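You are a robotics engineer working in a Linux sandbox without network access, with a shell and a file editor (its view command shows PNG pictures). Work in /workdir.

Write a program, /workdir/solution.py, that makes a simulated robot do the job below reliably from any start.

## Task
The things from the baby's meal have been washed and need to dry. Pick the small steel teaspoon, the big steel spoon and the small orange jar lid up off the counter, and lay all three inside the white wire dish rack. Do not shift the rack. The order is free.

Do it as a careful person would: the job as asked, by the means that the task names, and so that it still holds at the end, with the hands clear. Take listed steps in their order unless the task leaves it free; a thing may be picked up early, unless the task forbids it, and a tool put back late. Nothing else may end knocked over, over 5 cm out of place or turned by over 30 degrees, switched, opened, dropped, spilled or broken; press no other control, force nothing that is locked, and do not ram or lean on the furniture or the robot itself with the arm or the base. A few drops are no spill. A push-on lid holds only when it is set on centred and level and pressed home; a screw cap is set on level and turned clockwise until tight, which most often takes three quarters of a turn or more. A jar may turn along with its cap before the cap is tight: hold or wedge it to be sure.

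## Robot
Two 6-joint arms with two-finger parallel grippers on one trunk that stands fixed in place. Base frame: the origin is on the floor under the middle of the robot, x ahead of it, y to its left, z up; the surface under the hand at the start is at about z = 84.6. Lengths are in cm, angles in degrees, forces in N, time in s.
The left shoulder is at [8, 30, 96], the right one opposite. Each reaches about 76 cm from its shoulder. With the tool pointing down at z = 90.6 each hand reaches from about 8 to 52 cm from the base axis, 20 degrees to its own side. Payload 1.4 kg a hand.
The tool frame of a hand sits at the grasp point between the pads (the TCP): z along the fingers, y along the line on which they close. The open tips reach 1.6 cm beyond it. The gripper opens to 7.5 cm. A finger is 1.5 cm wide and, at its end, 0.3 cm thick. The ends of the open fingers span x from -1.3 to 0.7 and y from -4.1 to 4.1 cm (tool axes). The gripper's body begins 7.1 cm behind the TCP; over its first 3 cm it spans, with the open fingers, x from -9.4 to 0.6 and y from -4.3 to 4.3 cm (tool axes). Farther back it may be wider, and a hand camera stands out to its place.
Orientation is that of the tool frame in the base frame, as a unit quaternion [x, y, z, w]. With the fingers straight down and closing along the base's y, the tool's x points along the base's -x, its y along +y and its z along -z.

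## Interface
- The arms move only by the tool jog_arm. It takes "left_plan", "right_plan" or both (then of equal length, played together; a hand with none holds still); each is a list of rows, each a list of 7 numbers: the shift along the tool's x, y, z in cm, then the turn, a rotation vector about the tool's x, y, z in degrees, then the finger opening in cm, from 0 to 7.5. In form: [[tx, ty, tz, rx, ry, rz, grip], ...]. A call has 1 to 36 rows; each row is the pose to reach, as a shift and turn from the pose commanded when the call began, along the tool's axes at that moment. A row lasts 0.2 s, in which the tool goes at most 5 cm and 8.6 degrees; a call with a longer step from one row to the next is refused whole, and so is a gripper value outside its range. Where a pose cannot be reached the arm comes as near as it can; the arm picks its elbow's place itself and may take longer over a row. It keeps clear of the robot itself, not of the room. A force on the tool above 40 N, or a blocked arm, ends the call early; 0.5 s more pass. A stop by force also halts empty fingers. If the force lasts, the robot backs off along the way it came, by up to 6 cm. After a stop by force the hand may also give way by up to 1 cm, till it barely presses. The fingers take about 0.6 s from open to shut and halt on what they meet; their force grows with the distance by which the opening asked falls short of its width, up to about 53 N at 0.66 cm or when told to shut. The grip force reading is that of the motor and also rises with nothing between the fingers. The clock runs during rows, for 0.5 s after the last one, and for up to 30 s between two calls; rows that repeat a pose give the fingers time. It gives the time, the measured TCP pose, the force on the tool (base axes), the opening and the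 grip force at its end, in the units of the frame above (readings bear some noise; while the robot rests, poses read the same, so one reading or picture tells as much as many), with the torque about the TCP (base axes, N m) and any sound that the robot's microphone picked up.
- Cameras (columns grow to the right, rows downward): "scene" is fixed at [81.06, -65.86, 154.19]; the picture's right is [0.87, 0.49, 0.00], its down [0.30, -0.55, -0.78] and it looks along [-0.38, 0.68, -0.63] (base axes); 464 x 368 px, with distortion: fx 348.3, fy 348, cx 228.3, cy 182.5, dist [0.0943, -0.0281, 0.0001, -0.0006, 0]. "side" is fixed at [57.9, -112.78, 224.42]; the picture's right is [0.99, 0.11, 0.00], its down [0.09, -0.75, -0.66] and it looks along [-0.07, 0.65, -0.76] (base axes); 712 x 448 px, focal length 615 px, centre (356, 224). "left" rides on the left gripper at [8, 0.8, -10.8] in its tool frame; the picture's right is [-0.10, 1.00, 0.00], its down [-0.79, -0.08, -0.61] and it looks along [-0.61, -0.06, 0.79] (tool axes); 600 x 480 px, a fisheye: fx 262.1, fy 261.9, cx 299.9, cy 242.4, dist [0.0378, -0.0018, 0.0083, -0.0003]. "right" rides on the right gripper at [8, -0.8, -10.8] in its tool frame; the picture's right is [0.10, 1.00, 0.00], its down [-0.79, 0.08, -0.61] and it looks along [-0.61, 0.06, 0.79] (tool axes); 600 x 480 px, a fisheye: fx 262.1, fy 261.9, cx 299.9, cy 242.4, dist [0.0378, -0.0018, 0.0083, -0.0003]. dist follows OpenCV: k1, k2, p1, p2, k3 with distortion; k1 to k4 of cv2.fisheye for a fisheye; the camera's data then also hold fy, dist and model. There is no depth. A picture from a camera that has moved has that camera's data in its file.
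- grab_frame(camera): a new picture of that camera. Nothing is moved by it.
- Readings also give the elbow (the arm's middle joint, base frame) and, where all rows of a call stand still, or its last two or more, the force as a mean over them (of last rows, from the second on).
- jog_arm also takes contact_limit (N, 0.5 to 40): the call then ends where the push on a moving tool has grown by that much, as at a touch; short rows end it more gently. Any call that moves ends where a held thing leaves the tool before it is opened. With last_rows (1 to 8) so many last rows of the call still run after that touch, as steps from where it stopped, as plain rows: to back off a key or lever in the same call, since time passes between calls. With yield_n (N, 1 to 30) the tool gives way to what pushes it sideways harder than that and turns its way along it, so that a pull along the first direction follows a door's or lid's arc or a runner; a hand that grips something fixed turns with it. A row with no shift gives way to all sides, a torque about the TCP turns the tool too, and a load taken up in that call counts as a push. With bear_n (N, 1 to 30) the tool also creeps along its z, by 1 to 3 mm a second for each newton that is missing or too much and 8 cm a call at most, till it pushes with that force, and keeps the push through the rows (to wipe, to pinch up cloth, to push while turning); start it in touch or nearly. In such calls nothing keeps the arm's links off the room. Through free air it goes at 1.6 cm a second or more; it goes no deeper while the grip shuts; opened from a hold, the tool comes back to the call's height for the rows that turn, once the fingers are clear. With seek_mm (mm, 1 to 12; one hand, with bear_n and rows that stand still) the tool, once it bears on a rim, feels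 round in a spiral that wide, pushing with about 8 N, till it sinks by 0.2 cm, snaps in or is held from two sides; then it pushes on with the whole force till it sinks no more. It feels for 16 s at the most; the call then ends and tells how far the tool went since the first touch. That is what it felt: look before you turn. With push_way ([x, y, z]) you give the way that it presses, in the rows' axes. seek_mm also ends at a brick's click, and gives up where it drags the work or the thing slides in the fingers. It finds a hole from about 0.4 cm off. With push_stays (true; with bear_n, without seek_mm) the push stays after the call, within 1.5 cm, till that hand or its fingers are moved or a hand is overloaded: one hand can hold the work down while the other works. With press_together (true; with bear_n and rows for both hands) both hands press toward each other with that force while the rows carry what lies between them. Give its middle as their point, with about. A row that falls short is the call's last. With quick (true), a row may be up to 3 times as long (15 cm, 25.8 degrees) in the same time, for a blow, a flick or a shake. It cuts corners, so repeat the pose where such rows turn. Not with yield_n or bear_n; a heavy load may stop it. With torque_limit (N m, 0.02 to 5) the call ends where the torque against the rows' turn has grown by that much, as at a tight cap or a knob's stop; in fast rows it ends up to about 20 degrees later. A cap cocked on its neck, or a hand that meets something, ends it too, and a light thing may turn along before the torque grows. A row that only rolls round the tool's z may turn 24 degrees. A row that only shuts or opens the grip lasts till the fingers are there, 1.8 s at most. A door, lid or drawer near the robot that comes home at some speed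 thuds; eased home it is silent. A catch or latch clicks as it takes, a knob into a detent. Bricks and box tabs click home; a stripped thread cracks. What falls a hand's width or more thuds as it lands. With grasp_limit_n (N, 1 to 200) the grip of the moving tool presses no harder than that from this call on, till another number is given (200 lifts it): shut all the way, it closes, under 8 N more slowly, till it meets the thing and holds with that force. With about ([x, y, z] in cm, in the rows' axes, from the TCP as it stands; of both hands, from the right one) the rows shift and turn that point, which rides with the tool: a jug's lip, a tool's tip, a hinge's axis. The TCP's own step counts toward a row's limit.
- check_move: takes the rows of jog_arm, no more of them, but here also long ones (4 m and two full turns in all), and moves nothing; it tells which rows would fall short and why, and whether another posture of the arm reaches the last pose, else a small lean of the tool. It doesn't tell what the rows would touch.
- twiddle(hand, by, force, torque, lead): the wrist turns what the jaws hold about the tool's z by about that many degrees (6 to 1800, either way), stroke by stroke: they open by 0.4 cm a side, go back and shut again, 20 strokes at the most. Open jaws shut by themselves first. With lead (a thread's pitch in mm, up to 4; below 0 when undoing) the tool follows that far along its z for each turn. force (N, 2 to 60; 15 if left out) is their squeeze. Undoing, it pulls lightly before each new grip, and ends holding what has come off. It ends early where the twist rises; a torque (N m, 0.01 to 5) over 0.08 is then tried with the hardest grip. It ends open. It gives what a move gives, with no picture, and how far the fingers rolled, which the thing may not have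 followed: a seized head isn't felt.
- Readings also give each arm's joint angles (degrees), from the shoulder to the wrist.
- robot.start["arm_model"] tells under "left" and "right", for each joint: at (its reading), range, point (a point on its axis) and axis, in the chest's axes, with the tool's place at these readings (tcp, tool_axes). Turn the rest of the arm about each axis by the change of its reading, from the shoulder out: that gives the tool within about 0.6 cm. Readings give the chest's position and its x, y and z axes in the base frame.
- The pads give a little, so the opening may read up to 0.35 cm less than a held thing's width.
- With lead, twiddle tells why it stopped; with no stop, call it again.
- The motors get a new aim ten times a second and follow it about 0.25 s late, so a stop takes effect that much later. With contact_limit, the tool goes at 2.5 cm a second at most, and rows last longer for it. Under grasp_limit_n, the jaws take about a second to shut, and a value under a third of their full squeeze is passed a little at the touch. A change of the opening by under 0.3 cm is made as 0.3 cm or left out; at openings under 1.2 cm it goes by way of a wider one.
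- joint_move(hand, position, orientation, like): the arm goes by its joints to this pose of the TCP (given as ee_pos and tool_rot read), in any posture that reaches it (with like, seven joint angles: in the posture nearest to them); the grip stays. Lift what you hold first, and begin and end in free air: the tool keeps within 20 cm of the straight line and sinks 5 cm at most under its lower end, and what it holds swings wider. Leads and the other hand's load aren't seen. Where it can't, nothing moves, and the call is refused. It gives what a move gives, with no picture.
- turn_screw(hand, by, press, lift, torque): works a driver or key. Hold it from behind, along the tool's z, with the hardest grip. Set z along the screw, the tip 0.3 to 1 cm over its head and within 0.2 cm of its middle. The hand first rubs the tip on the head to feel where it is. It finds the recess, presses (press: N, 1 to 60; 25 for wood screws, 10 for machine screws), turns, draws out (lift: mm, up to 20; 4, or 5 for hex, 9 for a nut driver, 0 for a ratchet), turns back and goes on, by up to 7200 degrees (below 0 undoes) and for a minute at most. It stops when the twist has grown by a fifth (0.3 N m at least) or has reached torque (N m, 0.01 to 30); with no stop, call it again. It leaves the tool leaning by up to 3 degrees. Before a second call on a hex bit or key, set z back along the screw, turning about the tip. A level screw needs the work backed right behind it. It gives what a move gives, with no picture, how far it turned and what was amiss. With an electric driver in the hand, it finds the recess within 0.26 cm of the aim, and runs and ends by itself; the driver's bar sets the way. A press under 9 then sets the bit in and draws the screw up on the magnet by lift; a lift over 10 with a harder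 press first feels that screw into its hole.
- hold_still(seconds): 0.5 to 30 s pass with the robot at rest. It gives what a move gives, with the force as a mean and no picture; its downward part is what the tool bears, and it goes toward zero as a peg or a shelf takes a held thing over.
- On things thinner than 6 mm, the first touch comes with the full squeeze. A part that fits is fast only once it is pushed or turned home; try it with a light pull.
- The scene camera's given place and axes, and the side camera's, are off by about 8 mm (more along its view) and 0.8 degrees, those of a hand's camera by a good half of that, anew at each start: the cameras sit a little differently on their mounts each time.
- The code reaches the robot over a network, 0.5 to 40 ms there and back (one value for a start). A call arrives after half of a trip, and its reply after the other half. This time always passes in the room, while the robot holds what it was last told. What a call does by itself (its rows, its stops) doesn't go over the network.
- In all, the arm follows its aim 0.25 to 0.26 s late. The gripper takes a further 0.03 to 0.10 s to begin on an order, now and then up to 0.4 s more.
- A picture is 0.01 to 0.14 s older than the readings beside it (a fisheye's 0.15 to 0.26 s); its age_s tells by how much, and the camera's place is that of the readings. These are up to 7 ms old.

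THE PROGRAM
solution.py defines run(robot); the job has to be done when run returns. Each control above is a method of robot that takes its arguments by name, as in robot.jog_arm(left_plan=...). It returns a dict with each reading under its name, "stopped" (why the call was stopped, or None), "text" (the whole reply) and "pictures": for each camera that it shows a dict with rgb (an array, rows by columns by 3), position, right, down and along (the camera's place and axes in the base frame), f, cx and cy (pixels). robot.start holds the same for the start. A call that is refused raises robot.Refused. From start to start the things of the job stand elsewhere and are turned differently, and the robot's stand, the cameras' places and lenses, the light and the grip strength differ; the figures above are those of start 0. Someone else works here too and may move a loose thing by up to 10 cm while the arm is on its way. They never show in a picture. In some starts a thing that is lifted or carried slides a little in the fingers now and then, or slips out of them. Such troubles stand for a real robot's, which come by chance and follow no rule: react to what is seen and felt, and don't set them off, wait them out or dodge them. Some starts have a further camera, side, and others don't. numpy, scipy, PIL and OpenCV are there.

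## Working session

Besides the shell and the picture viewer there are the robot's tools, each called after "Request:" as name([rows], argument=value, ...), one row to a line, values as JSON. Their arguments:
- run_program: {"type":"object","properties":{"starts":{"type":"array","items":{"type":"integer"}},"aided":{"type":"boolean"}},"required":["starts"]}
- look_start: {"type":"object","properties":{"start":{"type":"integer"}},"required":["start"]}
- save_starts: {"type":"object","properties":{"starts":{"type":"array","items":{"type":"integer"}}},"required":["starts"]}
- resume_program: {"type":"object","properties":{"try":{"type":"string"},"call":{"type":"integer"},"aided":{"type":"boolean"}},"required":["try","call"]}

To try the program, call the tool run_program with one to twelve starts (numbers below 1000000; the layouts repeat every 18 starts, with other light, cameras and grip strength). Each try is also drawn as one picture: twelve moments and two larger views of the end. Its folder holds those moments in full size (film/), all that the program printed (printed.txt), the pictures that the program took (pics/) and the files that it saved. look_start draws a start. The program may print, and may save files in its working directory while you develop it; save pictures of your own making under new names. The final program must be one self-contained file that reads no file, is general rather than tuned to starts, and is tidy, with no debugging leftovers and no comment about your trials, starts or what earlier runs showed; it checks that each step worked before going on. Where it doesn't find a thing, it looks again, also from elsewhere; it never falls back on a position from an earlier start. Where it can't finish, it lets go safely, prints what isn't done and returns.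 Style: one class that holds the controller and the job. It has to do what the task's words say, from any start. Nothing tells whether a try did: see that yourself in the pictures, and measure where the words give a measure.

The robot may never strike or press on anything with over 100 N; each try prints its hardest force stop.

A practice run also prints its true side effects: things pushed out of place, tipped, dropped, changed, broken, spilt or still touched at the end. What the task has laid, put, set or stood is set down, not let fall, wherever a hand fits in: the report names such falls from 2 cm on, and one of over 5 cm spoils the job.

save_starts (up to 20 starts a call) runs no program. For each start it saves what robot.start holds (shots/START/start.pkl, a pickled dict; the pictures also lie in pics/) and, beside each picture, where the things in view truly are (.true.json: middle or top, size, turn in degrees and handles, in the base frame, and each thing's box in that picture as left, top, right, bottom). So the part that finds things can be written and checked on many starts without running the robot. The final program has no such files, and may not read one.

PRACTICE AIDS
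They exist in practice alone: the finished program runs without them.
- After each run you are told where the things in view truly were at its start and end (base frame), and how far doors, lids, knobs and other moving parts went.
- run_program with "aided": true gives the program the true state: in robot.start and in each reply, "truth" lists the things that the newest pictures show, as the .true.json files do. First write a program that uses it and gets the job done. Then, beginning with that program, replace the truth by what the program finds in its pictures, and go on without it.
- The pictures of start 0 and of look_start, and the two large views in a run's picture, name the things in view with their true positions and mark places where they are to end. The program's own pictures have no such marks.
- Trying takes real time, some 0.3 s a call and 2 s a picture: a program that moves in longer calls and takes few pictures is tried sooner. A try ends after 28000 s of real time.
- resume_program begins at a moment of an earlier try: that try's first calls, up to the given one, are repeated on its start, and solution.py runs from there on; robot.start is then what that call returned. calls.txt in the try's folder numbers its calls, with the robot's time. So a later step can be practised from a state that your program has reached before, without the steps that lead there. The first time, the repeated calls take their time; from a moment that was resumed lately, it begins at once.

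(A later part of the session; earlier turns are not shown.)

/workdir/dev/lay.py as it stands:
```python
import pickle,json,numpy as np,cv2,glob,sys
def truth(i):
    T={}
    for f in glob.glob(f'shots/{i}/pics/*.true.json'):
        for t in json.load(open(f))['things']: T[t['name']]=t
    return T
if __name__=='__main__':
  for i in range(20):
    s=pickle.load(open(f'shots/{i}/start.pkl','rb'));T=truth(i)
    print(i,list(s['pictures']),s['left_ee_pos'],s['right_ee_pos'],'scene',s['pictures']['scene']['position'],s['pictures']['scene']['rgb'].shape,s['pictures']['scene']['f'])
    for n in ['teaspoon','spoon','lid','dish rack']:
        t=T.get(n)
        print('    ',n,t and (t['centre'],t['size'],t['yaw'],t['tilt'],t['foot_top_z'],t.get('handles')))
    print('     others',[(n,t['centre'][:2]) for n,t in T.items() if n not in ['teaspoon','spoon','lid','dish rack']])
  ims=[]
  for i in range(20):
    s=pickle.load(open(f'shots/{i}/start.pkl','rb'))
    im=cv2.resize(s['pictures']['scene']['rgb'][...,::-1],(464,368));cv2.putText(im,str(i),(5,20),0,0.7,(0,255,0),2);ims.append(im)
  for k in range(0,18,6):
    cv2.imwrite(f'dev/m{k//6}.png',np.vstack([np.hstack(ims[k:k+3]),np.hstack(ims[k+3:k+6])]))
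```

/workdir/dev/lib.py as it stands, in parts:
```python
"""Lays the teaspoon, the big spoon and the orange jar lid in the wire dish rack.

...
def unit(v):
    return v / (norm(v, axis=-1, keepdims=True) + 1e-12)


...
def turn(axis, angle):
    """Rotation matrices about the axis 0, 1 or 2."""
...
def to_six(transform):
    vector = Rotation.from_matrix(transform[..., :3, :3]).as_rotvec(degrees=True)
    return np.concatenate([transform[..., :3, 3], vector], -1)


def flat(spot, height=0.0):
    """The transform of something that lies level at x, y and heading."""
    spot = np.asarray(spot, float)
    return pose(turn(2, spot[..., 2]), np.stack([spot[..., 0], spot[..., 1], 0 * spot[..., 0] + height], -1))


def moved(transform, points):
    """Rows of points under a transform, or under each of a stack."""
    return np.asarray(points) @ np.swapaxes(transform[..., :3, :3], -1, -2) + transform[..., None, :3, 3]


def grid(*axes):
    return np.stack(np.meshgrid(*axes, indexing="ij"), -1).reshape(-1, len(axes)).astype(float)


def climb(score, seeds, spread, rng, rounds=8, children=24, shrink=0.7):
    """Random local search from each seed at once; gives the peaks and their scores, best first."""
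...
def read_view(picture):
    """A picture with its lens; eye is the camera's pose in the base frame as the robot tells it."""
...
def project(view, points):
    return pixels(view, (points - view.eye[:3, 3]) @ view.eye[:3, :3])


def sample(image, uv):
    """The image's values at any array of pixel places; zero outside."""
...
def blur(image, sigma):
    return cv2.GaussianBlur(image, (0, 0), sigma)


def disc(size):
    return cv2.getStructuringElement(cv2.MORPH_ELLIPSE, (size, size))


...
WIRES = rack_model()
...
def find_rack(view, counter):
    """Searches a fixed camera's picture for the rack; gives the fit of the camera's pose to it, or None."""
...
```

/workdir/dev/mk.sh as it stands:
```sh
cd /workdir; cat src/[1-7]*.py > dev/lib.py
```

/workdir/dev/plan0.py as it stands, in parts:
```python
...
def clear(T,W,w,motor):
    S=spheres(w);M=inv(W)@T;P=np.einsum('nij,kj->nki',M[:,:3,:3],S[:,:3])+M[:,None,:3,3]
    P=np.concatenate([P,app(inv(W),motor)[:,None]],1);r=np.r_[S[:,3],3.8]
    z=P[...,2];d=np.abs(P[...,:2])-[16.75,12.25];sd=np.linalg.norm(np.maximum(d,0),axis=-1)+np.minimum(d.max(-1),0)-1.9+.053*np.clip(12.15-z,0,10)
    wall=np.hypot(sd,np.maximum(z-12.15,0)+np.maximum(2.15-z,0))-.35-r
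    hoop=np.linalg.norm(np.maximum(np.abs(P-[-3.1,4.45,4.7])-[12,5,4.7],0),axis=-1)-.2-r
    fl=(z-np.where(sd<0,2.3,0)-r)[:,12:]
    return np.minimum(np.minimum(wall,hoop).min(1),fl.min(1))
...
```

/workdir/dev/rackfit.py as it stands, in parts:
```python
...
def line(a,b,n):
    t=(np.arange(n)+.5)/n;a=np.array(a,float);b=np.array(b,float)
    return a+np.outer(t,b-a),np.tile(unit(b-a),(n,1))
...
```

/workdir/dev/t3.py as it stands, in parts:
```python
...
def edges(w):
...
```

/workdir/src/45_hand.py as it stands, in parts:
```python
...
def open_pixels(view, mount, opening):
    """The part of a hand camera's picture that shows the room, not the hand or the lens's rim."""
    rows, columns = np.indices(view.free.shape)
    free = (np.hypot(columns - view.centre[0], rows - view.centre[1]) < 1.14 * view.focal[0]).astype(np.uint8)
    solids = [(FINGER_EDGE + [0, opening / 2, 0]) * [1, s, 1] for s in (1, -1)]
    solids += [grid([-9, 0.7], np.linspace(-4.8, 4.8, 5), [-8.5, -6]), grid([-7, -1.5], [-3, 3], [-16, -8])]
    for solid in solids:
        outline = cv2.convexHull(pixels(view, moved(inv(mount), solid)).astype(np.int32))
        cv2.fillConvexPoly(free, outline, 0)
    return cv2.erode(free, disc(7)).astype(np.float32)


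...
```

View /workdir/dev/a.png

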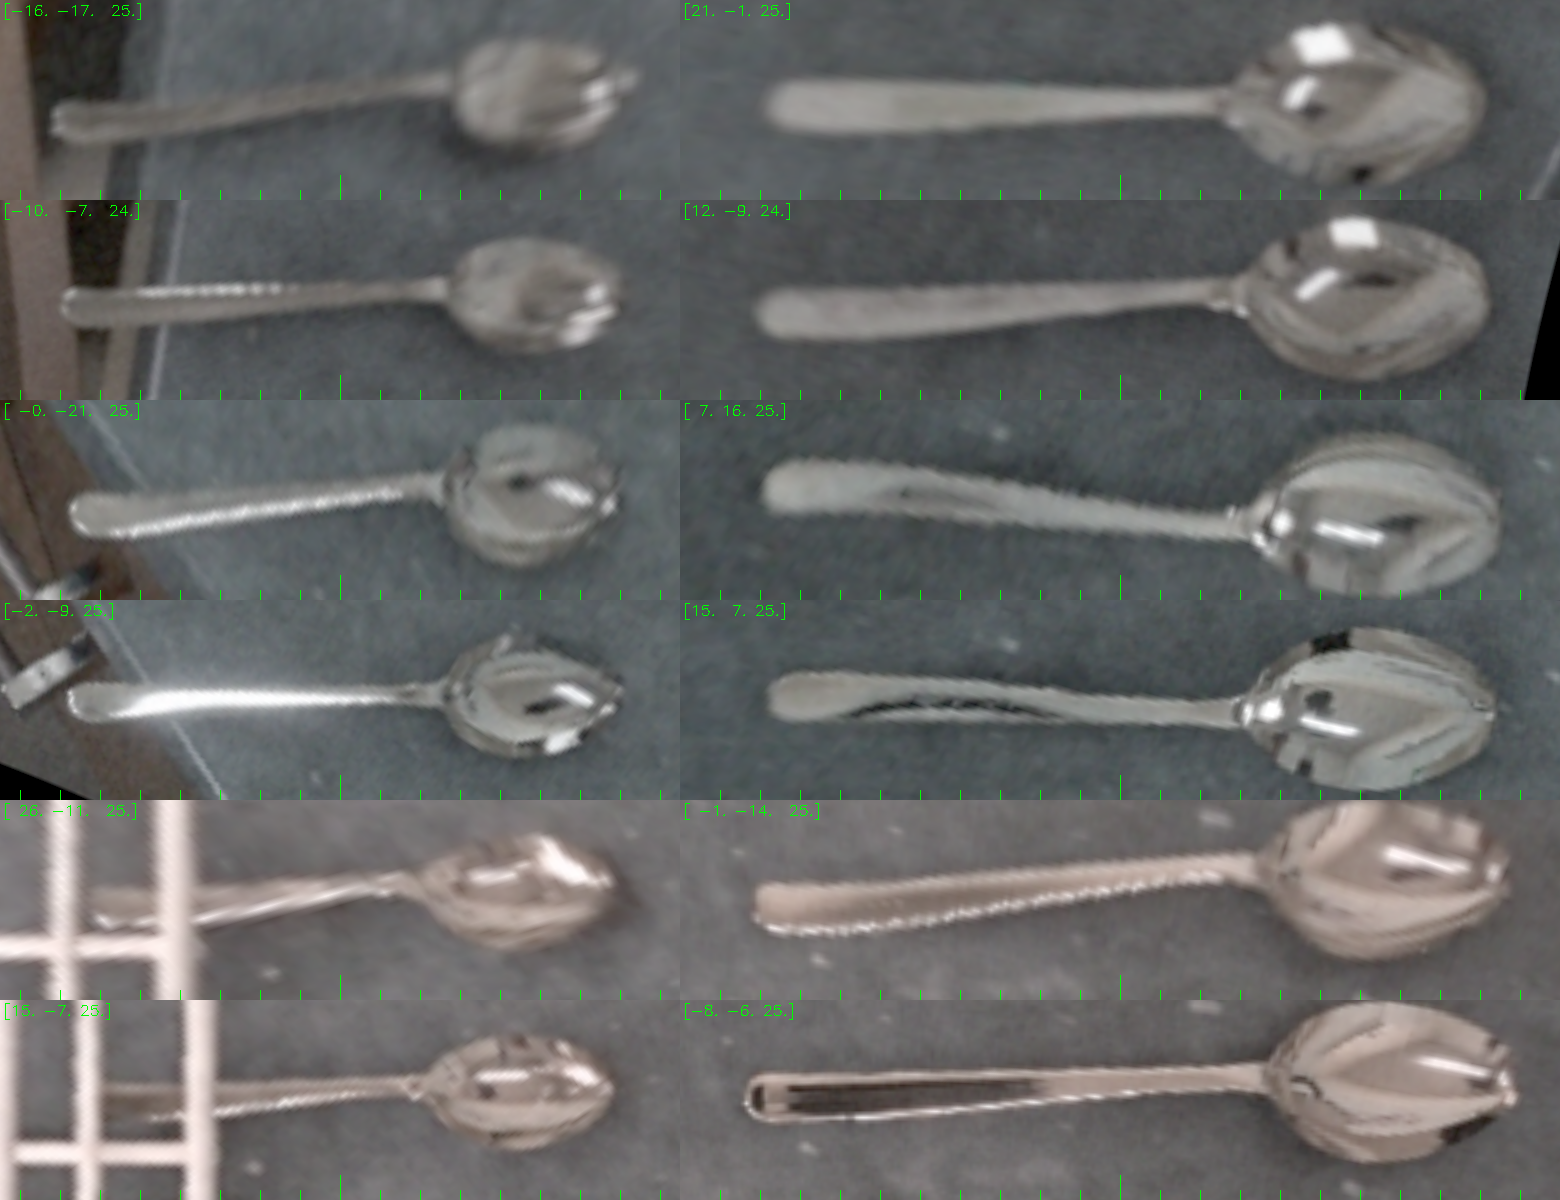

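```bash
cd /workdir; cat > src/30_things.py <<'E'
# ---------------------------------------------------------------- the things

SPOON_SCALE = {"teaspoon": 1.0, "spoon": 1.35}
LID_RADIUS, LID_HEIGHT = 2.55, 1.2
# the teaspoon's handle from its end to the neck: place, half width, height; the bowl lies toward +x
HANDLE = np.array([(-7, 0.1, 0.2), (-6.8, 0.36, 0.18), (-6.3, 0.47, 0.15), (-5, 0.47, 0.16), (-3, 0.4, 0.42),
                   (0, 0.26, 0.93), (2.2, 0.23, 1.22)])


def handle_at(x):
    return np.interp(x, HANDLE[:, 0], HANDLE[:, 1]), np.interp(x, HANDLE[:, 0], HANDLE[:, 2])


def shape_of(name):
    """A thing's outline (points, their directions and parts) and the balls that fill it."""
    if name == "lid":
        angle = np.linspace(0, 2 * np.pi, 40, endpoint=False)
        ring = np.c_[np.cos(angle), np.sin(angle), 0 * angle]
        balls = np.c_[np.r_[ring[::4] * (LID_RADIUS - 0.6), [[0, 0, 0]]] + [0, 0, 0.6], np.full(11, 0.6)]
        return SimpleNamespace(points=ring * LID_RADIUS + [0, 0, LID_HEIGHT / 2], along=ring @ turn(2, 90).T,
                               parts=np.array([ring[:, 0] > 0, ring[:, 0] <= 0], float), balls=balls)
    x = np.r_[-6.98, -6.8, np.linspace(-6.4, 2.0, 18)]
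    angle = np.radians(np.linspace(155, 6, 14))
    handle = np.c_[x, np.transpose(handle_at(x))]
    bowl = np.c_[4.7 + 2.3 * np.cos(angle), 1.45 * np.sin(angle) * (1 - 0.1 * np.cos(angle)), 0.95 - 0.15 * np.cos(angle)]
    side = np.r_[handle, bowl]
    along = unit(np.r_[np.gradient(handle, axis=0), np.gradient(bowl, axis=0)])
    in_bowl = np.tile(side[:, 0] > 2.3, 2)
    x = np.linspace(-6.7, 2.2, 9)
    balls = np.r_[np.c_[x, 0 * x, np.maximum(handle_at(x)[1], 0.3), 0 * x + 0.3],
                  [(3.3, 0, 0.65, 0.6), (4.6, 0.85, 0.65, 0.6), (4.6, -0.85, 0.65, 0.6), (4.6, 0, 0.6, 0.6), (6.4, 0, 0.65, 0.6)]]
    scale = SPOON_SCALE[name]
    return SimpleNamespace(points=np.r_[side, side * [1, -1, 1]] * scale, along=np.r_[along, along * [1, -1, 1]],
                           parts=np.array([in_bowl, ~in_bowl], float), balls=balls * scale)


SHAPES = {name: shape_of(name) for name in ("spoon", "teaspoon", "lid")}


def orangeness(rgb):
    red, green, blue = np.moveaxis(rgb + 0.04, -1, 0)
    return np.clip(np.log(red / blue) - 0.4, 0, 0.9) * np.clip((0.85 - green / red) / 0.2, 0, 1)


def edge_field(name, rgb):
    """Edge directions as doubled-angle vectors, of length one on a clear edge of such a thing."""
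    image = blur(rgb, 0.8)
    image = orangeness(image)[..., None] if name == "lid" else np.log(image + 0.25 * np.median(image) + 0.01)
    dy, dx = np.gradient(image, axis=(0, 1))
    xx, yy, xy = (dx * dx).mean(2), (dy * dy).mean(2), (dx * dy).mean(2)
    power = xx + yy
    crest = np.sqrt(power / (cv2.dilate(power, disc(3)) + 1e-9))
    weight = crest / (power + (0.07 if name == "lid" else 0.03) ** 2)
    return np.dstack([(xx - yy) * weight, 2 * xy * weight]).astype(np.float32)


def doubled(direction):
    """The doubled-angle vector of the normal to a line with this direction."""
    x, y = np.moveaxis(unit(direction), -1, 0)
    return np.stack([y * y - x * x, -2 * x * y], -1)


def prepare(view):
    """Adds to a view, whose pose is known, what the search for things needs."""
    view.clear = view.free.copy()
    ends = [np.rint(project(view, WIRES.points + s * WIRES.along) * 8).astype(int).tolist() for s in (-0.8, 0.8)]
    widths = 2.2 * WIRES.radius * view.focal[0] / np.maximum(norm(WIRES.points - view.eye[:3, 3], axis=1), 2)
    ahead = (WIRES.points - view.eye[:3, 3]) @ view.eye[:3, 2] > 0.5
    for k in np.flatnonzero(ahead):
        cv2.line(view.clear, ends[0][k], ends[1][k], 0, int(widths[k] + (3 if view.fisheye else 1.5)), shift=3)
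    view.edges = {name: edge_field(name, view.rgb) for name in ("lid", "spoon")}
    view.edges["teaspoon"] = view.edges["spoon"]
    return view


def outline_score(name, views, soft=0.0):
    """A function that tells, from 0 to 1, how well the views show the thing at each of some poses."""
    shape = SHAPES[name]
    maps = [np.dstack([view.edges[name] * view.clear[..., None], view.clear]) for view in views]
    if soft:
        maps = [blur(m, soft * (1 if view.fisheye else 0.4)) for m, view in zip(maps, views)]

    def score(poses):
        points, along = moved(poses, shape.points), shape.along @ np.swapaxes(poses[:, :3, :3], 1, 2)
        agreed = seen = 0
        for view, field in zip(views, maps):
            outline = points
            if name == "lid":
                far_side = ((points - points.mean(1, keepdims=True)) * (points - view.eye[:3, 3])).sum(-1)
                outline = points + np.sign(far_side)[..., None] * 0.45 * LID_HEIGHT * poses[:, None, :3, 2]
            uv = project(view, outline)
            found = sample(field, uv) * (1 if view.fisheye else 0.5)
            agreed = agreed + (found[..., :2] * doubled(project(view, outline + 0.1 * along) - uv)).sum(-1)
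            seen = seen + found[..., 2]
        parts = agreed @ shape.parts.T / np.maximum(seen @ shape.parts.T, 0.5 * shape.parts.sum(1))
        return (parts.mean(1) + parts.min(1)) / 2

    return score


def fit_outline(name, views, seeds, rng, height=0.0, spread=0.5):
    """The best place (x, y, heading) of a lying thing near any of the seeds, with its score."""
    scale = np.array([1, 1, 0 if name == "lid" else 7])
    rough, fine = outline_score(name, views, 2.0), outline_score(name, views)
    spots, _ = climb(lambda s: rough(flat(s, height)), seeds, spread * scale, rng, rounds=5, children=40, shrink=0.75)
    spots, values = climb(lambda s: fine(flat(s, height)), spots[:8], 0.2 * scale, rng, rounds=6, children=30)
    return spots[0], values[0]


def proposals(name, view, low, high, height=0.0, count=6):
    """Likely places of a thing within a rectangle, by matching its outline on the view's plan."""
    cell, half, shape = 0.25, 42, SHAPES[name]
    xs, ys = (np.arange(a - half * cell, b + half * cell, cell / 2) for a, b in zip(low, high))
    uv = project(view, grid(xs, ys, [height + 0.7])).reshape(len(xs), len(ys), 2)
    field = edge_field(name, sample(view.rgb, uv)) * sample(view.clear, uv)[..., None]
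    field = np.ascontiguousarray(blur(field, 2.5 if name == "lid" else 1.3)[::2, ::2])
    best = heading_at = 0
    for heading in [0] if name == "lid" else range(0, 360, 4):
        stencil = np.zeros((2 * half + 1, 2 * half + 1, 2), np.float32)
        cells = np.rint(shape.points @ turn(2, heading).T / cell).astype(int) + half
        stencil[cells[:, 0], cells[:, 1]] = (doubled((shape.along @ turn(2, heading).T)[:, 1::-1])
                                             * (1 + (name != "lid") * shape.parts[0][:, None]))
        match = cv2.matchTemplate(field, stencil, cv2.TM_CCORR)
        heading_at, best = np.where(match > best, heading, heading_at), np.maximum(best, match)
    spots = []
    for _ in range(count):
        i, j = np.unravel_index(best.argmax(), best.shape)
        spots.append((xs[2 * (i + half)], ys[2 * (j + half)], heading_at[i, j]))
        cv2.circle(best, (int(j), int(i)), 14, -1, -1)
    return spots


E
sh dev/mk.sh
cat > dev/t10.py <<'E'
import sys;sys.path.insert(0,'dev')
from lib import *
from lay import truth
import pickle,glob,time
np.set_printoptions(precision=2,suppress=True,linewidth=200,formatter={'float':lambda x:'%5.1f'%x})
rng=np.random.default_rng(0)
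def test(vs,W,T,lab):
    o=lab;t0=time.time()
    c=moved(inv(W),grid([33,72],[-48,10],[85]));lo,hi=c.min(0)[:2],c.max(0)[:2]
    for n in SHAPES:
        t=T[n];F=inv(W)@flat([*t['centre'][:2],t['yaw']],W[2,3])
        seeds=np.array(sum((proposals(n,v,lo,hi) for v in vs),[]));s,val=fit_outline(n,vs,seeds,rng)
        far=seeds[norm(seeds[:,:2]-F[:2,3],axis=1)>4];s2,v2=fit_outline(n,vs,far,rng)
        o+=f' | {n[:3]} {to_six(inv(F)@flat(s))[[0,1,5]]} {val:.2f} {v2:.2f}'
    print(o,f'{time.time()-t0:.1f}s')
for d in sorted(glob.glob('runs/003_*')):
    V,W,T=pickle.load(open(d+'/views.pkl','rb'));vs=[prepare(v) for c,tag,v in V if tag=='sv']
    test(vs[:1],W,T,'a');test(vs[1:2],W,T,'b');test(vs[:2],W,T,'c')
for i in (0,1,4,5,7,10,14,15,17):
    s=pickle.load(open(f'shots/{i}/start.pkl','rb'));T=truth(i);t=T['dish rack'];W=flat([*t['centre'][:2],t['yaw']],t['foot_top_z'][0])
    v=read_view(s['pictures']['scene']);v.eye=find_rack(v,85).eye;test([prepare(v)],W,T,str(i))
E
python3 dev/t10.py
```

```text
a | spo [ -0.0  -0.1   0.0] 0.60 0.43 | tea [ -0.1  -0.0   1.3] 0.56 0.49 | lid [ -0.0   0.2  -0.0] 0.34 0.11 0.9s
b | spo [ -0.2  -0.2   0.2] 0.66 0.28 | tea [  0.0   0.1   0.1] 0.68 0.51 | lid [  0.1  -0.3  -0.0] 0.36 0.08 0.9s
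c | spo [ -0.0  -0.1   0.1] 0.61 0.31 | tea [ -0.0   0.1   0.3] 0.59 0.43 | lid [  0.1  -0.3  -0.0] 0.35 0.12 1.9s
a | spo [  0.2  -0.0  -0.3] 0.67 0.27 | tea [ -0.0   0.1   0.6] 0.54 0.46 | lid [ -0.0   0.2   0.0] 0.34 0.10 1.0s
b | spo [  0.2  -0.1  -0.1] 0.57 0.25 | tea [  0.1   0.0  -1.4] 0.50 0.48 | lid [  0.0  -0.3   0.0] 0.36 0.11 0.9s
c | spo [  0.2  -0.0  -0.2] 0.62 0.30 | tea [ 42.2  -5.4 -171.6] 0.49 0.49 | lid [ -0.0   0.2   0.0] 0.33 0.10 1.9s
a | spo [  0.2   0.2   0.2] 0.59 0.41 | tea [ -0.0   0.1   0.7] 0.54 0.46 | lid [  0.0   0.1   0.0] 0.52 0.16 0.8s
b | spo [  0.2   0.3   0.4] 0.65 0.31 | tea [ -0.1   0.2   0.1] 0.55 0.50 | lid [ -0.1   0.1   0.0] 0.53 0.08 0.8s
c | spo [  0.2   0.3   0.5] 0.59 0.26 | tea [ -0.1   0.1   0.6] 0.54 0.46 | lid [ -0.0   0.1   0.0] 0.53 0.08 1.7s
0 | spo [  1.0   1.3   5.4] 0.37 0.35 | tea [ 26.8  -8.5  77.5] 0.49 0.49 | lid [  0.1   0.1  -0.0] 0.43 0.06 0.9s
1 | spo [ -0.2   0.1  -0.2] 0.41 0.26 | tea [ 16.6   1.9 -53.9] 0.45 0.45 | lid [ -0.0  -0.0   0.0] 0.23 0.05 0.9s
4 | spo [  0.3   0.2  -0.6] 0.49 0.41 | tea [  9.1 -12.3  57.2] 0.40 0.40 | lid [  0.1  -0.2   0.0] 0.31 0.07 0.8s
5 | spo [  0.5  -0.0   1.0] 0.45 0.39 | tea [ -7.8  25.8 142.3] 0.40 0.38 | lid [ -0.1  -0.2   0.0] 0.28 0.06 0.9s
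7 | spo [  0.2  -0.2  -1.1] 0.54 0.34 | tea [  0.2  -0.0  -0.1] 0.52 0.45 | lid [ -0.1  -0.2  -0.0] 0.26 0.06 0.9s
10 | spo [  0.3   0.2  -2.0] 0.38 0.35 | tea [ -0.2   0.1  -0.6] 0.50 0.43 | lid [  0.1  -0.1   0.0] 0.61 0.06 0.7s
14 | spo [  0.1   0.3   0.2] 0.55 0.42 | tea [ 20.5   3.8  22.5] 0.41 0.41 | lid [ -0.1  -0.0   0.0] 0.45 0.06 0.8s
15 | spo [  0.0  -0.3  -0.0] 0.54 0.38 | tea [  3.4 -13.8 120.4] 0.47 0.47 | lid [ -0.1   0.2  -0.0] 0.54 0.05 0.8s
17 | spo [ 12.0 -12.7 -84.5] 0.32 0.32 | tea [ 13.4   5.1 -88.1] 0.46 0.46 | lid [ -0.2   0.1  95.0] 0.38 0.09 0.8s
```

```bash
cd /workdir; cat > dev/t11.py <<'E'
import sys;sys.path.insert(0,'dev')
from lib import *
import pickle,glob
rng=np.random.default_rng(0)
V,W,T=pickle.load(open('runs/003_start29/views.pkl','rb'));v=prepare(V[1][2])
c=moved(inv(W),grid([33,72],[-48,10],[85]));lo,hi=c.min(0)[:2],c.max(0)[:2]
S=2.5
im=cv2.resize((255*v.rgb[...,::-1]**.6).astype('u1'),None,fx=S,fy=S,interpolation=cv2.INTER_CUBIC)
e=np.dstack([norm(v.edges['spoon'],axis=2)*v.clear+.3*(1-v.clear),norm(v.edges['spoon'],axis=2)*v.clear,norm(v.edges['lid'],axis=2)]);e=cv2.resize((255*e).astype('u1'),None,fx=S,fy=S,interpolation=cv2.INTER_CUBIC)
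for n in SHAPES:
    t=T[n];F=inv(W)@flat([*t['centre'][:2],t['yaw']],W[2,3]);seeds=np.array(proposals(n,v,lo,hi))
    for sd,col in((seeds,(0,255,0)),(seeds[norm(seeds[:,:2]-F[:2,3],axis=1)>4],(0,0,255))):
        s,val=fit_outline(n,[v],sd,rng)
        for u in (project(v,moved(flat(s),SHAPES[n].points))+.5)*S:cv2.circle(im,(int(u[0]),int(u[1])),1,col,-1)
cv2.imwrite('dev/a.png',np.vstack([im[150:800,300:],e[150:800,300:]]))
E
python3 dev/t11.py
```

```text
(no output)
```

View /workdir/dev/a.png

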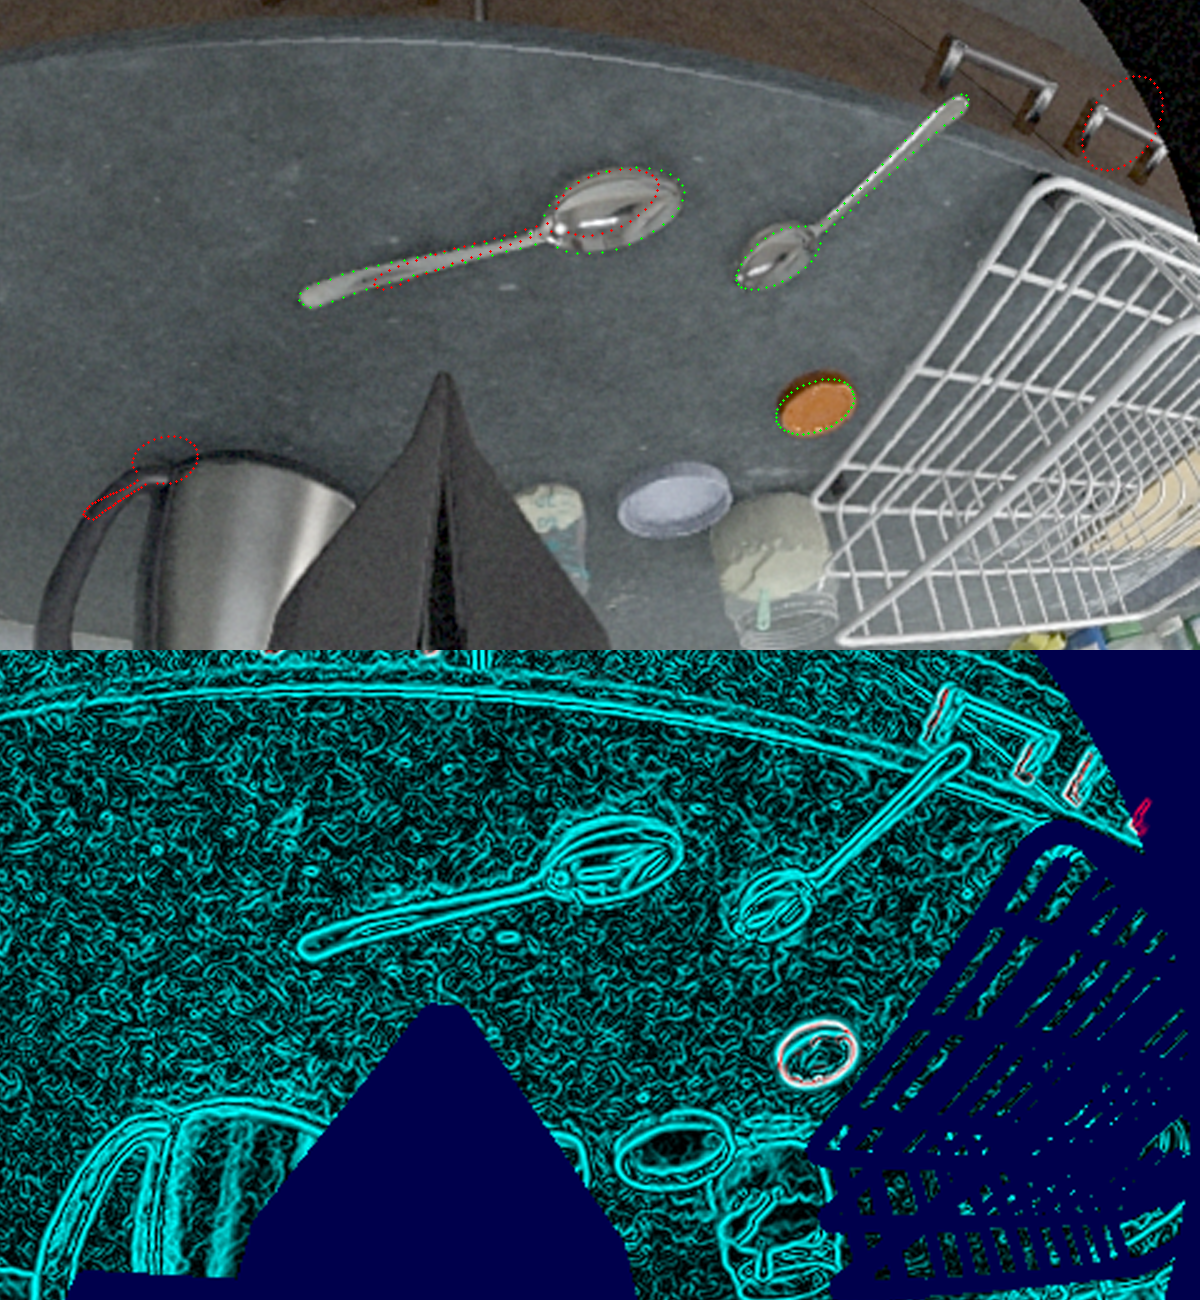

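```bash
cd /workdir; python3 - <<'E'
s=open('src/30_things.py').read()
s=s.replace('''    red, green, blue = np.moveaxis(rgb + 0.04, -1, 0)
    return np.clip(np.log(red / blue) - 0.4, 0, 0.9) * np.clip((0.85 - green / red) / 0.2, 0, 1)''','''    red, green, blue = np.moveaxis(rgb + 0.015, -1, 0)
    return np.clip(np.log(red / np.sqrt(green * blue)), 0, 1.1)''')
s=s.replace('(0.07 if name == "lid" else 0.03)','(0.06 if name == "lid" else 0.045)')
s=s.replace('''def outline_score(''','''def without(view, name, place):
    """A copy of the view in which a known thing is blanked out."""
    clear = view.clear.copy()
    balls = SHAPES[name].balls
    middles = moved(place, balls[:, :3])
    radii = (balls[:, 3] + 0.6) * view.focal[0] / np.maximum(norm(middles - view.eye[:3, 3], axis=1), 2)
    for uv, radius in zip(project(view, middles).astype(int).tolist(), radii):
        cv2.circle(clear, uv, int(radius + 1), 0, -1)
    return SimpleNamespace(**{**vars(view), "clear": clear})


def outline_score(''')
s=s.replace('''        agreed = seen = 0
''','''        agreed = seen = orange = 0
''')
s=s.replace('''poses[:, None, :3, 2]
''','''poses[:, None, :3, 2]
                top = project(view, moved(poses, shape.points[::3] * [0.7, 0.7, 2]))
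                orange = orange + ((orangeness(sample(view.rgb, top)) > 0.55) * sample(view.clear, top)).mean(1)
''')
s=s.replace("return (parts.mean(1) + parts.min(1)) / 2\n","return (parts.mean(1) + parts.min(1)) / 2 * (np.minimum(0.3 + 3 * orange, 1) if name == \"lid\" else 1)\n")
open('src/30_things.py','w').write(s)
s=open('dev/t10.py').read()
s=s.replace("    print(o,","        vs=[without(v,n,F) for v in vs]\n    print(o,")
open('dev/t10.py','w').write(s)
E
sh dev/mk.sh; python3 dev/t10.py
```

```text
a | spo [ -0.1  -0.1  -0.0] 0.57 0.41 | tea [ -0.1  -0.0   1.3] 0.53 0.38 | lid [ -0.1   0.0  -0.0] 0.81 0.17 1.0s
b | spo [ -0.2  -0.1   0.1] 0.63 0.27 | tea [  0.0   0.1   0.1] 0.65 0.42 | lid [ -0.1   0.1  -0.0] 0.82 0.03 1.0s
c | spo [ -0.1  -0.1   0.0] 0.59 0.28 | tea [  0.0   0.1   0.3] 0.56 0.35 | lid [ -0.1   0.1  -0.0] 0.81 0.17 2.0s
a | spo [  0.2  -0.0  -0.3] 0.64 0.34 | tea [ -0.0   0.1   0.6] 0.51 0.31 | lid [ -0.0  -0.0   0.0] 0.80 0.10 1.1s
b | spo [  0.2  -0.1  -0.1] 0.55 0.23 | tea [  0.1   0.0  -1.5] 0.47 0.35 | lid [ -0.1  -0.1   0.0] 0.81 0.05 1.0s
c | spo [  0.2  -0.1  -0.1] 0.60 0.28 | tea [ 42.2  -5.5 -171.8] 0.44 0.44 | lid [ -0.0  -0.1   0.0] 0.80 0.08 2.1s
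a | spo [  0.2   0.2   0.2] 0.57 0.44 | tea [ -0.1   0.1   1.4] 0.52 0.40 | lid [ -0.0   0.1   0.0] 0.82 0.18 0.9s
b | spo [  0.2   0.3   0.6] 0.64 0.37 | tea [ -0.1   0.2   0.2] 0.52 0.39 | lid [ -0.1   0.1   0.0] 0.84 0.11 0.9s
c | spo [  0.2   0.3   0.5] 0.57 0.28 | tea [ -0.1   0.1   0.6] 0.51 0.30 | lid [ -0.1   0.1   0.0] 0.83 0.15 1.9s
0 | spo [ -0.0   0.3   1.4] 0.39 0.33 | tea [ 26.8  -8.5  77.5] 0.46 0.46 | lid [ -0.1   0.1  -0.0] 0.81 0.02 0.9s
1 | spo [ -0.2   0.1  -0.2] 0.40 0.24 | tea [ 11.7 -14.0  72.3] 0.27 0.27 | lid [ -0.0   0.0   0.0] 0.42 0.04 0.9s
4 | spo [  0.3   0.2  -0.9] 0.45 0.36 | tea [  9.2 -12.2  56.8] 0.34 0.34 | lid [ -0.1  -0.1   0.0] 0.83 0.02 0.8s
5 | spo [  0.5  -0.0   1.0] 0.43 0.32 | tea [  0.3  -0.1  -0.6] 0.36 0.34 | lid [ -0.2   0.7   0.0] 0.20 0.02 0.9s
7 | spo [  0.2  -0.2  -0.8] 0.49 0.26 | tea [  0.2  -0.0  -0.0] 0.48 0.33 | lid [ -0.3   0.4  -0.0] 0.34 0.04 0.9s
10 | spo [  0.3   0.2  -2.1] 0.35 0.31 | tea [ -0.2   0.1  -0.8] 0.47 0.39 | lid [  0.0  -0.1   0.0] 0.86 0.11 0.8s
14 | spo [  0.1   0.3   0.2] 0.53 0.35 | tea [ 22.4 -10.2 -88.4] 0.39 0.36 | lid [ -0.1   0.1   0.0] 0.80 0.02 0.8s
15 | spo [  0.1  -0.3  -0.2] 0.51 0.35 | tea [  0.4   0.0   0.6] 0.40 0.37 | lid [ -0.2   0.1  -0.0] 0.84 0.06 0.9s
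17 | spo [ 12.0 -12.7 -84.6] 0.30 0.30 | tea [ -0.3  -6.4 -166.4] 0.32 0.32 | lid [ -0.0   0.1  95.0] 0.71 0.03 0.8s
```

```bash
cd /workdir; python3 - <<'E'
s=open('src/30_things.py').read()
a=s.index('def fit_outline');b=s.index('def proposals')
s=s[:a]+'''def standing_out(name, views, place):
    """From 0 to 1: how far a spoon's bowl and handle both differ from a plain ground round them."""
    shape = SHAPES[name]
    outward = shape.along @ turn(2, 90).T * np.sign(shape.points[:, 1:2]) * [1, 1, 0]
    probes = moved(place, np.stack([shape.points * [0.98, 0.5, 1], shape.points + 0.5 * outward, shape.points + 1.1 * outward]))
    odd, seen = np.zeros((2, 2, 3))
    for view in views:
        uv = project(view, probes)
        colour = np.log(sample(view.rgb, uv) + 0.02)
        weight = (sample(view.clear, uv) > 0.9) * (1 if view.fisheye else 0.5)
        for k, part in enumerate(shape.parts):
            ground = colour[1:][weight[1:] * part > 0]
            if len(ground) > 8:
                gap = colour - np.median(ground, 0)
                odd[k] += (np.clip(np.maximum(gap, -0.6 * gap).max(-1) / 0.2 - 0.7, 0, 1) * weight) @ part
                seen[k] += weight @ part
    share = odd / np.maximum(seen, 10)
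    contrast = np.maximum(share[:, 0] - share[:, 1:].mean(1), 0)
    return (contrast.mean() + contrast.min()) / 2


def fit_outline(name, views, seeds, rng, height=0.0, spread=0.5):
    """The best place (x, y, heading) of a lying thing near any of the seeds, and its merit from 0 to 1."""
    scale = np.array([1, 1, 0 if name == "lid" else 7])
    rough, fine = outline_score(name, views, 2.0), outline_score(name, views)
    spots, _ = climb(lambda s: rough(flat(s, height)), seeds, spread * scale, rng, rounds=5, children=40, shrink=0.75)
    spots, merits = climb(lambda s: fine(flat(s, height)), spots[:16], 0.2 * scale, rng, rounds=6, children=30)
    if name != "lid":
        merits = np.sqrt(np.maximum(merits, 0) * [standing_out(name, views, flat(spot, height)) for spot in spots])
    return spots[merits.argmax()], merits.max()


'''+s[b:]
s=s.replace("count=6)","count=10)")
open('src/30_things.py','w').write(s)
s=open('src/45_hand.py').read().replace("1.14 * view","1.12 * view");open('src/45_hand.py','w').write(s)
E
sh dev/mk.sh; python3 dev/t10.py
```

```text
a | spo [ -0.0  -0.1   0.1] 0.74 0.35 | tea [ -0.1  -0.0   1.3] 0.54 0.34 | lid [ -0.1   0.0  -0.0] 0.81 0.17 1.0s
b | spo [ -0.2  -0.1   0.1] 0.78 0.29 | tea [  0.0   0.1   0.2] 0.69 0.34 | lid [ -0.1   0.1  -0.0] 0.82 0.06 1.0s
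c | spo [ -0.1  -0.1   0.0] 0.75 0.28 | tea [ -0.0   0.1   0.3] 0.61 0.31 | lid [ -0.1   0.0  -0.0] 0.81 0.17 2.4s
a | spo [  0.2  -0.0  -0.4] 0.76 0.22 | tea [ -0.0   0.1   0.6] 0.60 0.22 | lid [ -0.0  -0.1   0.0] 0.80 0.10 1.1s
b | spo [  0.2  -0.1  -0.1] 0.71 0.36 | tea [  0.0   0.0  -1.4] 0.58 0.26 | lid [ -0.1  -0.1   0.0] 0.81 0.05 1.1s
c | spo [  0.2  -0.1  -0.2] 0.74 0.30 | tea [  0.1   0.1  -0.2] 0.54 0.24 | lid [ -0.0  -0.1   0.0] 0.80 0.06 2.4s
a | spo [  0.2   0.3  -0.4] 0.71 0.31 | tea [ -0.1   0.1   1.2] 0.66 0.40 | lid [ -0.0   0.1   0.0] 0.82 0.18 1.0s
b | spo [  0.2   0.3   0.5] 0.70 0.52 | tea [ -0.1   0.2   0.4] 0.68 0.23 | lid [ -0.1   0.1   0.0] 0.84 0.11 0.9s
c | spo [  0.2   0.3   0.4] 0.70 0.30 | tea [ -0.1   0.1   0.6] 0.67 0.29 | lid [ -0.1   0.1   0.0] 0.83 0.15 2.1s
0 | spo [-13.0  13.1  45.5] 0.27 0.27 | tea [  0.5   0.1   1.9] 0.44 0.37 | lid [ -0.1   0.1  -0.0] 0.81 0.04 0.9s
1 | spo [ -0.2   0.1  -0.3] 0.41 0.19 | tea [ 17.5  -7.7 -146.5] 0.24 0.24 | lid [ -0.2   0.6   0.0] 0.25 0.04 0.9s
4 | spo [  0.3   0.2  -0.7] 0.30 0.25 | tea [  0.0  -0.1  -0.7] 0.43 0.18 | lid [ -0.1  -0.1   0.0] 0.83 0.04 1.0s
5 | spo [  0.5  -0.0   1.2] 0.30 0.28 | tea [  0.2  -0.1  -0.7] 0.35 0.23 | lid [ -0.1  -0.2   0.0] 0.43 0.02 1.0s
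7 | spo [ 17.8  -8.6 151.5] 0.35 0.35 | tea [  0.1   0.0   0.0] 0.56 0.29 | lid [ -0.3   0.4  -0.0] 0.34 0.04 1.1s
10 | spo [  0.3   0.2  -2.0] 0.24 0.24 | tea [ -0.2   0.1  -0.7] 0.59 0.39 | lid [  0.0  -0.1   0.0] 0.86 0.11 0.9s
14 | spo [  0.1   0.3   0.1] 0.29 0.25 | tea [ 22.4 -10.2 -88.5] 0.22 0.23 | lid [ -0.1   0.1   0.0] 0.80 0.03 0.9s
15 | spo [  0.1  -0.3   0.0] 0.59 0.26 | tea [  0.3   0.0   0.5] 0.52 0.26 | lid [ -0.2   0.1  -0.0] 0.84 0.06 1.0s
17 | spo [-14.5  -0.6 120.4] 0.19 0.19 | tea [  0.0   0.0  -0.3] 0.34 0.27 | lid [ -0.0   0.1  95.0] 0.71 0.04 0.9s
```

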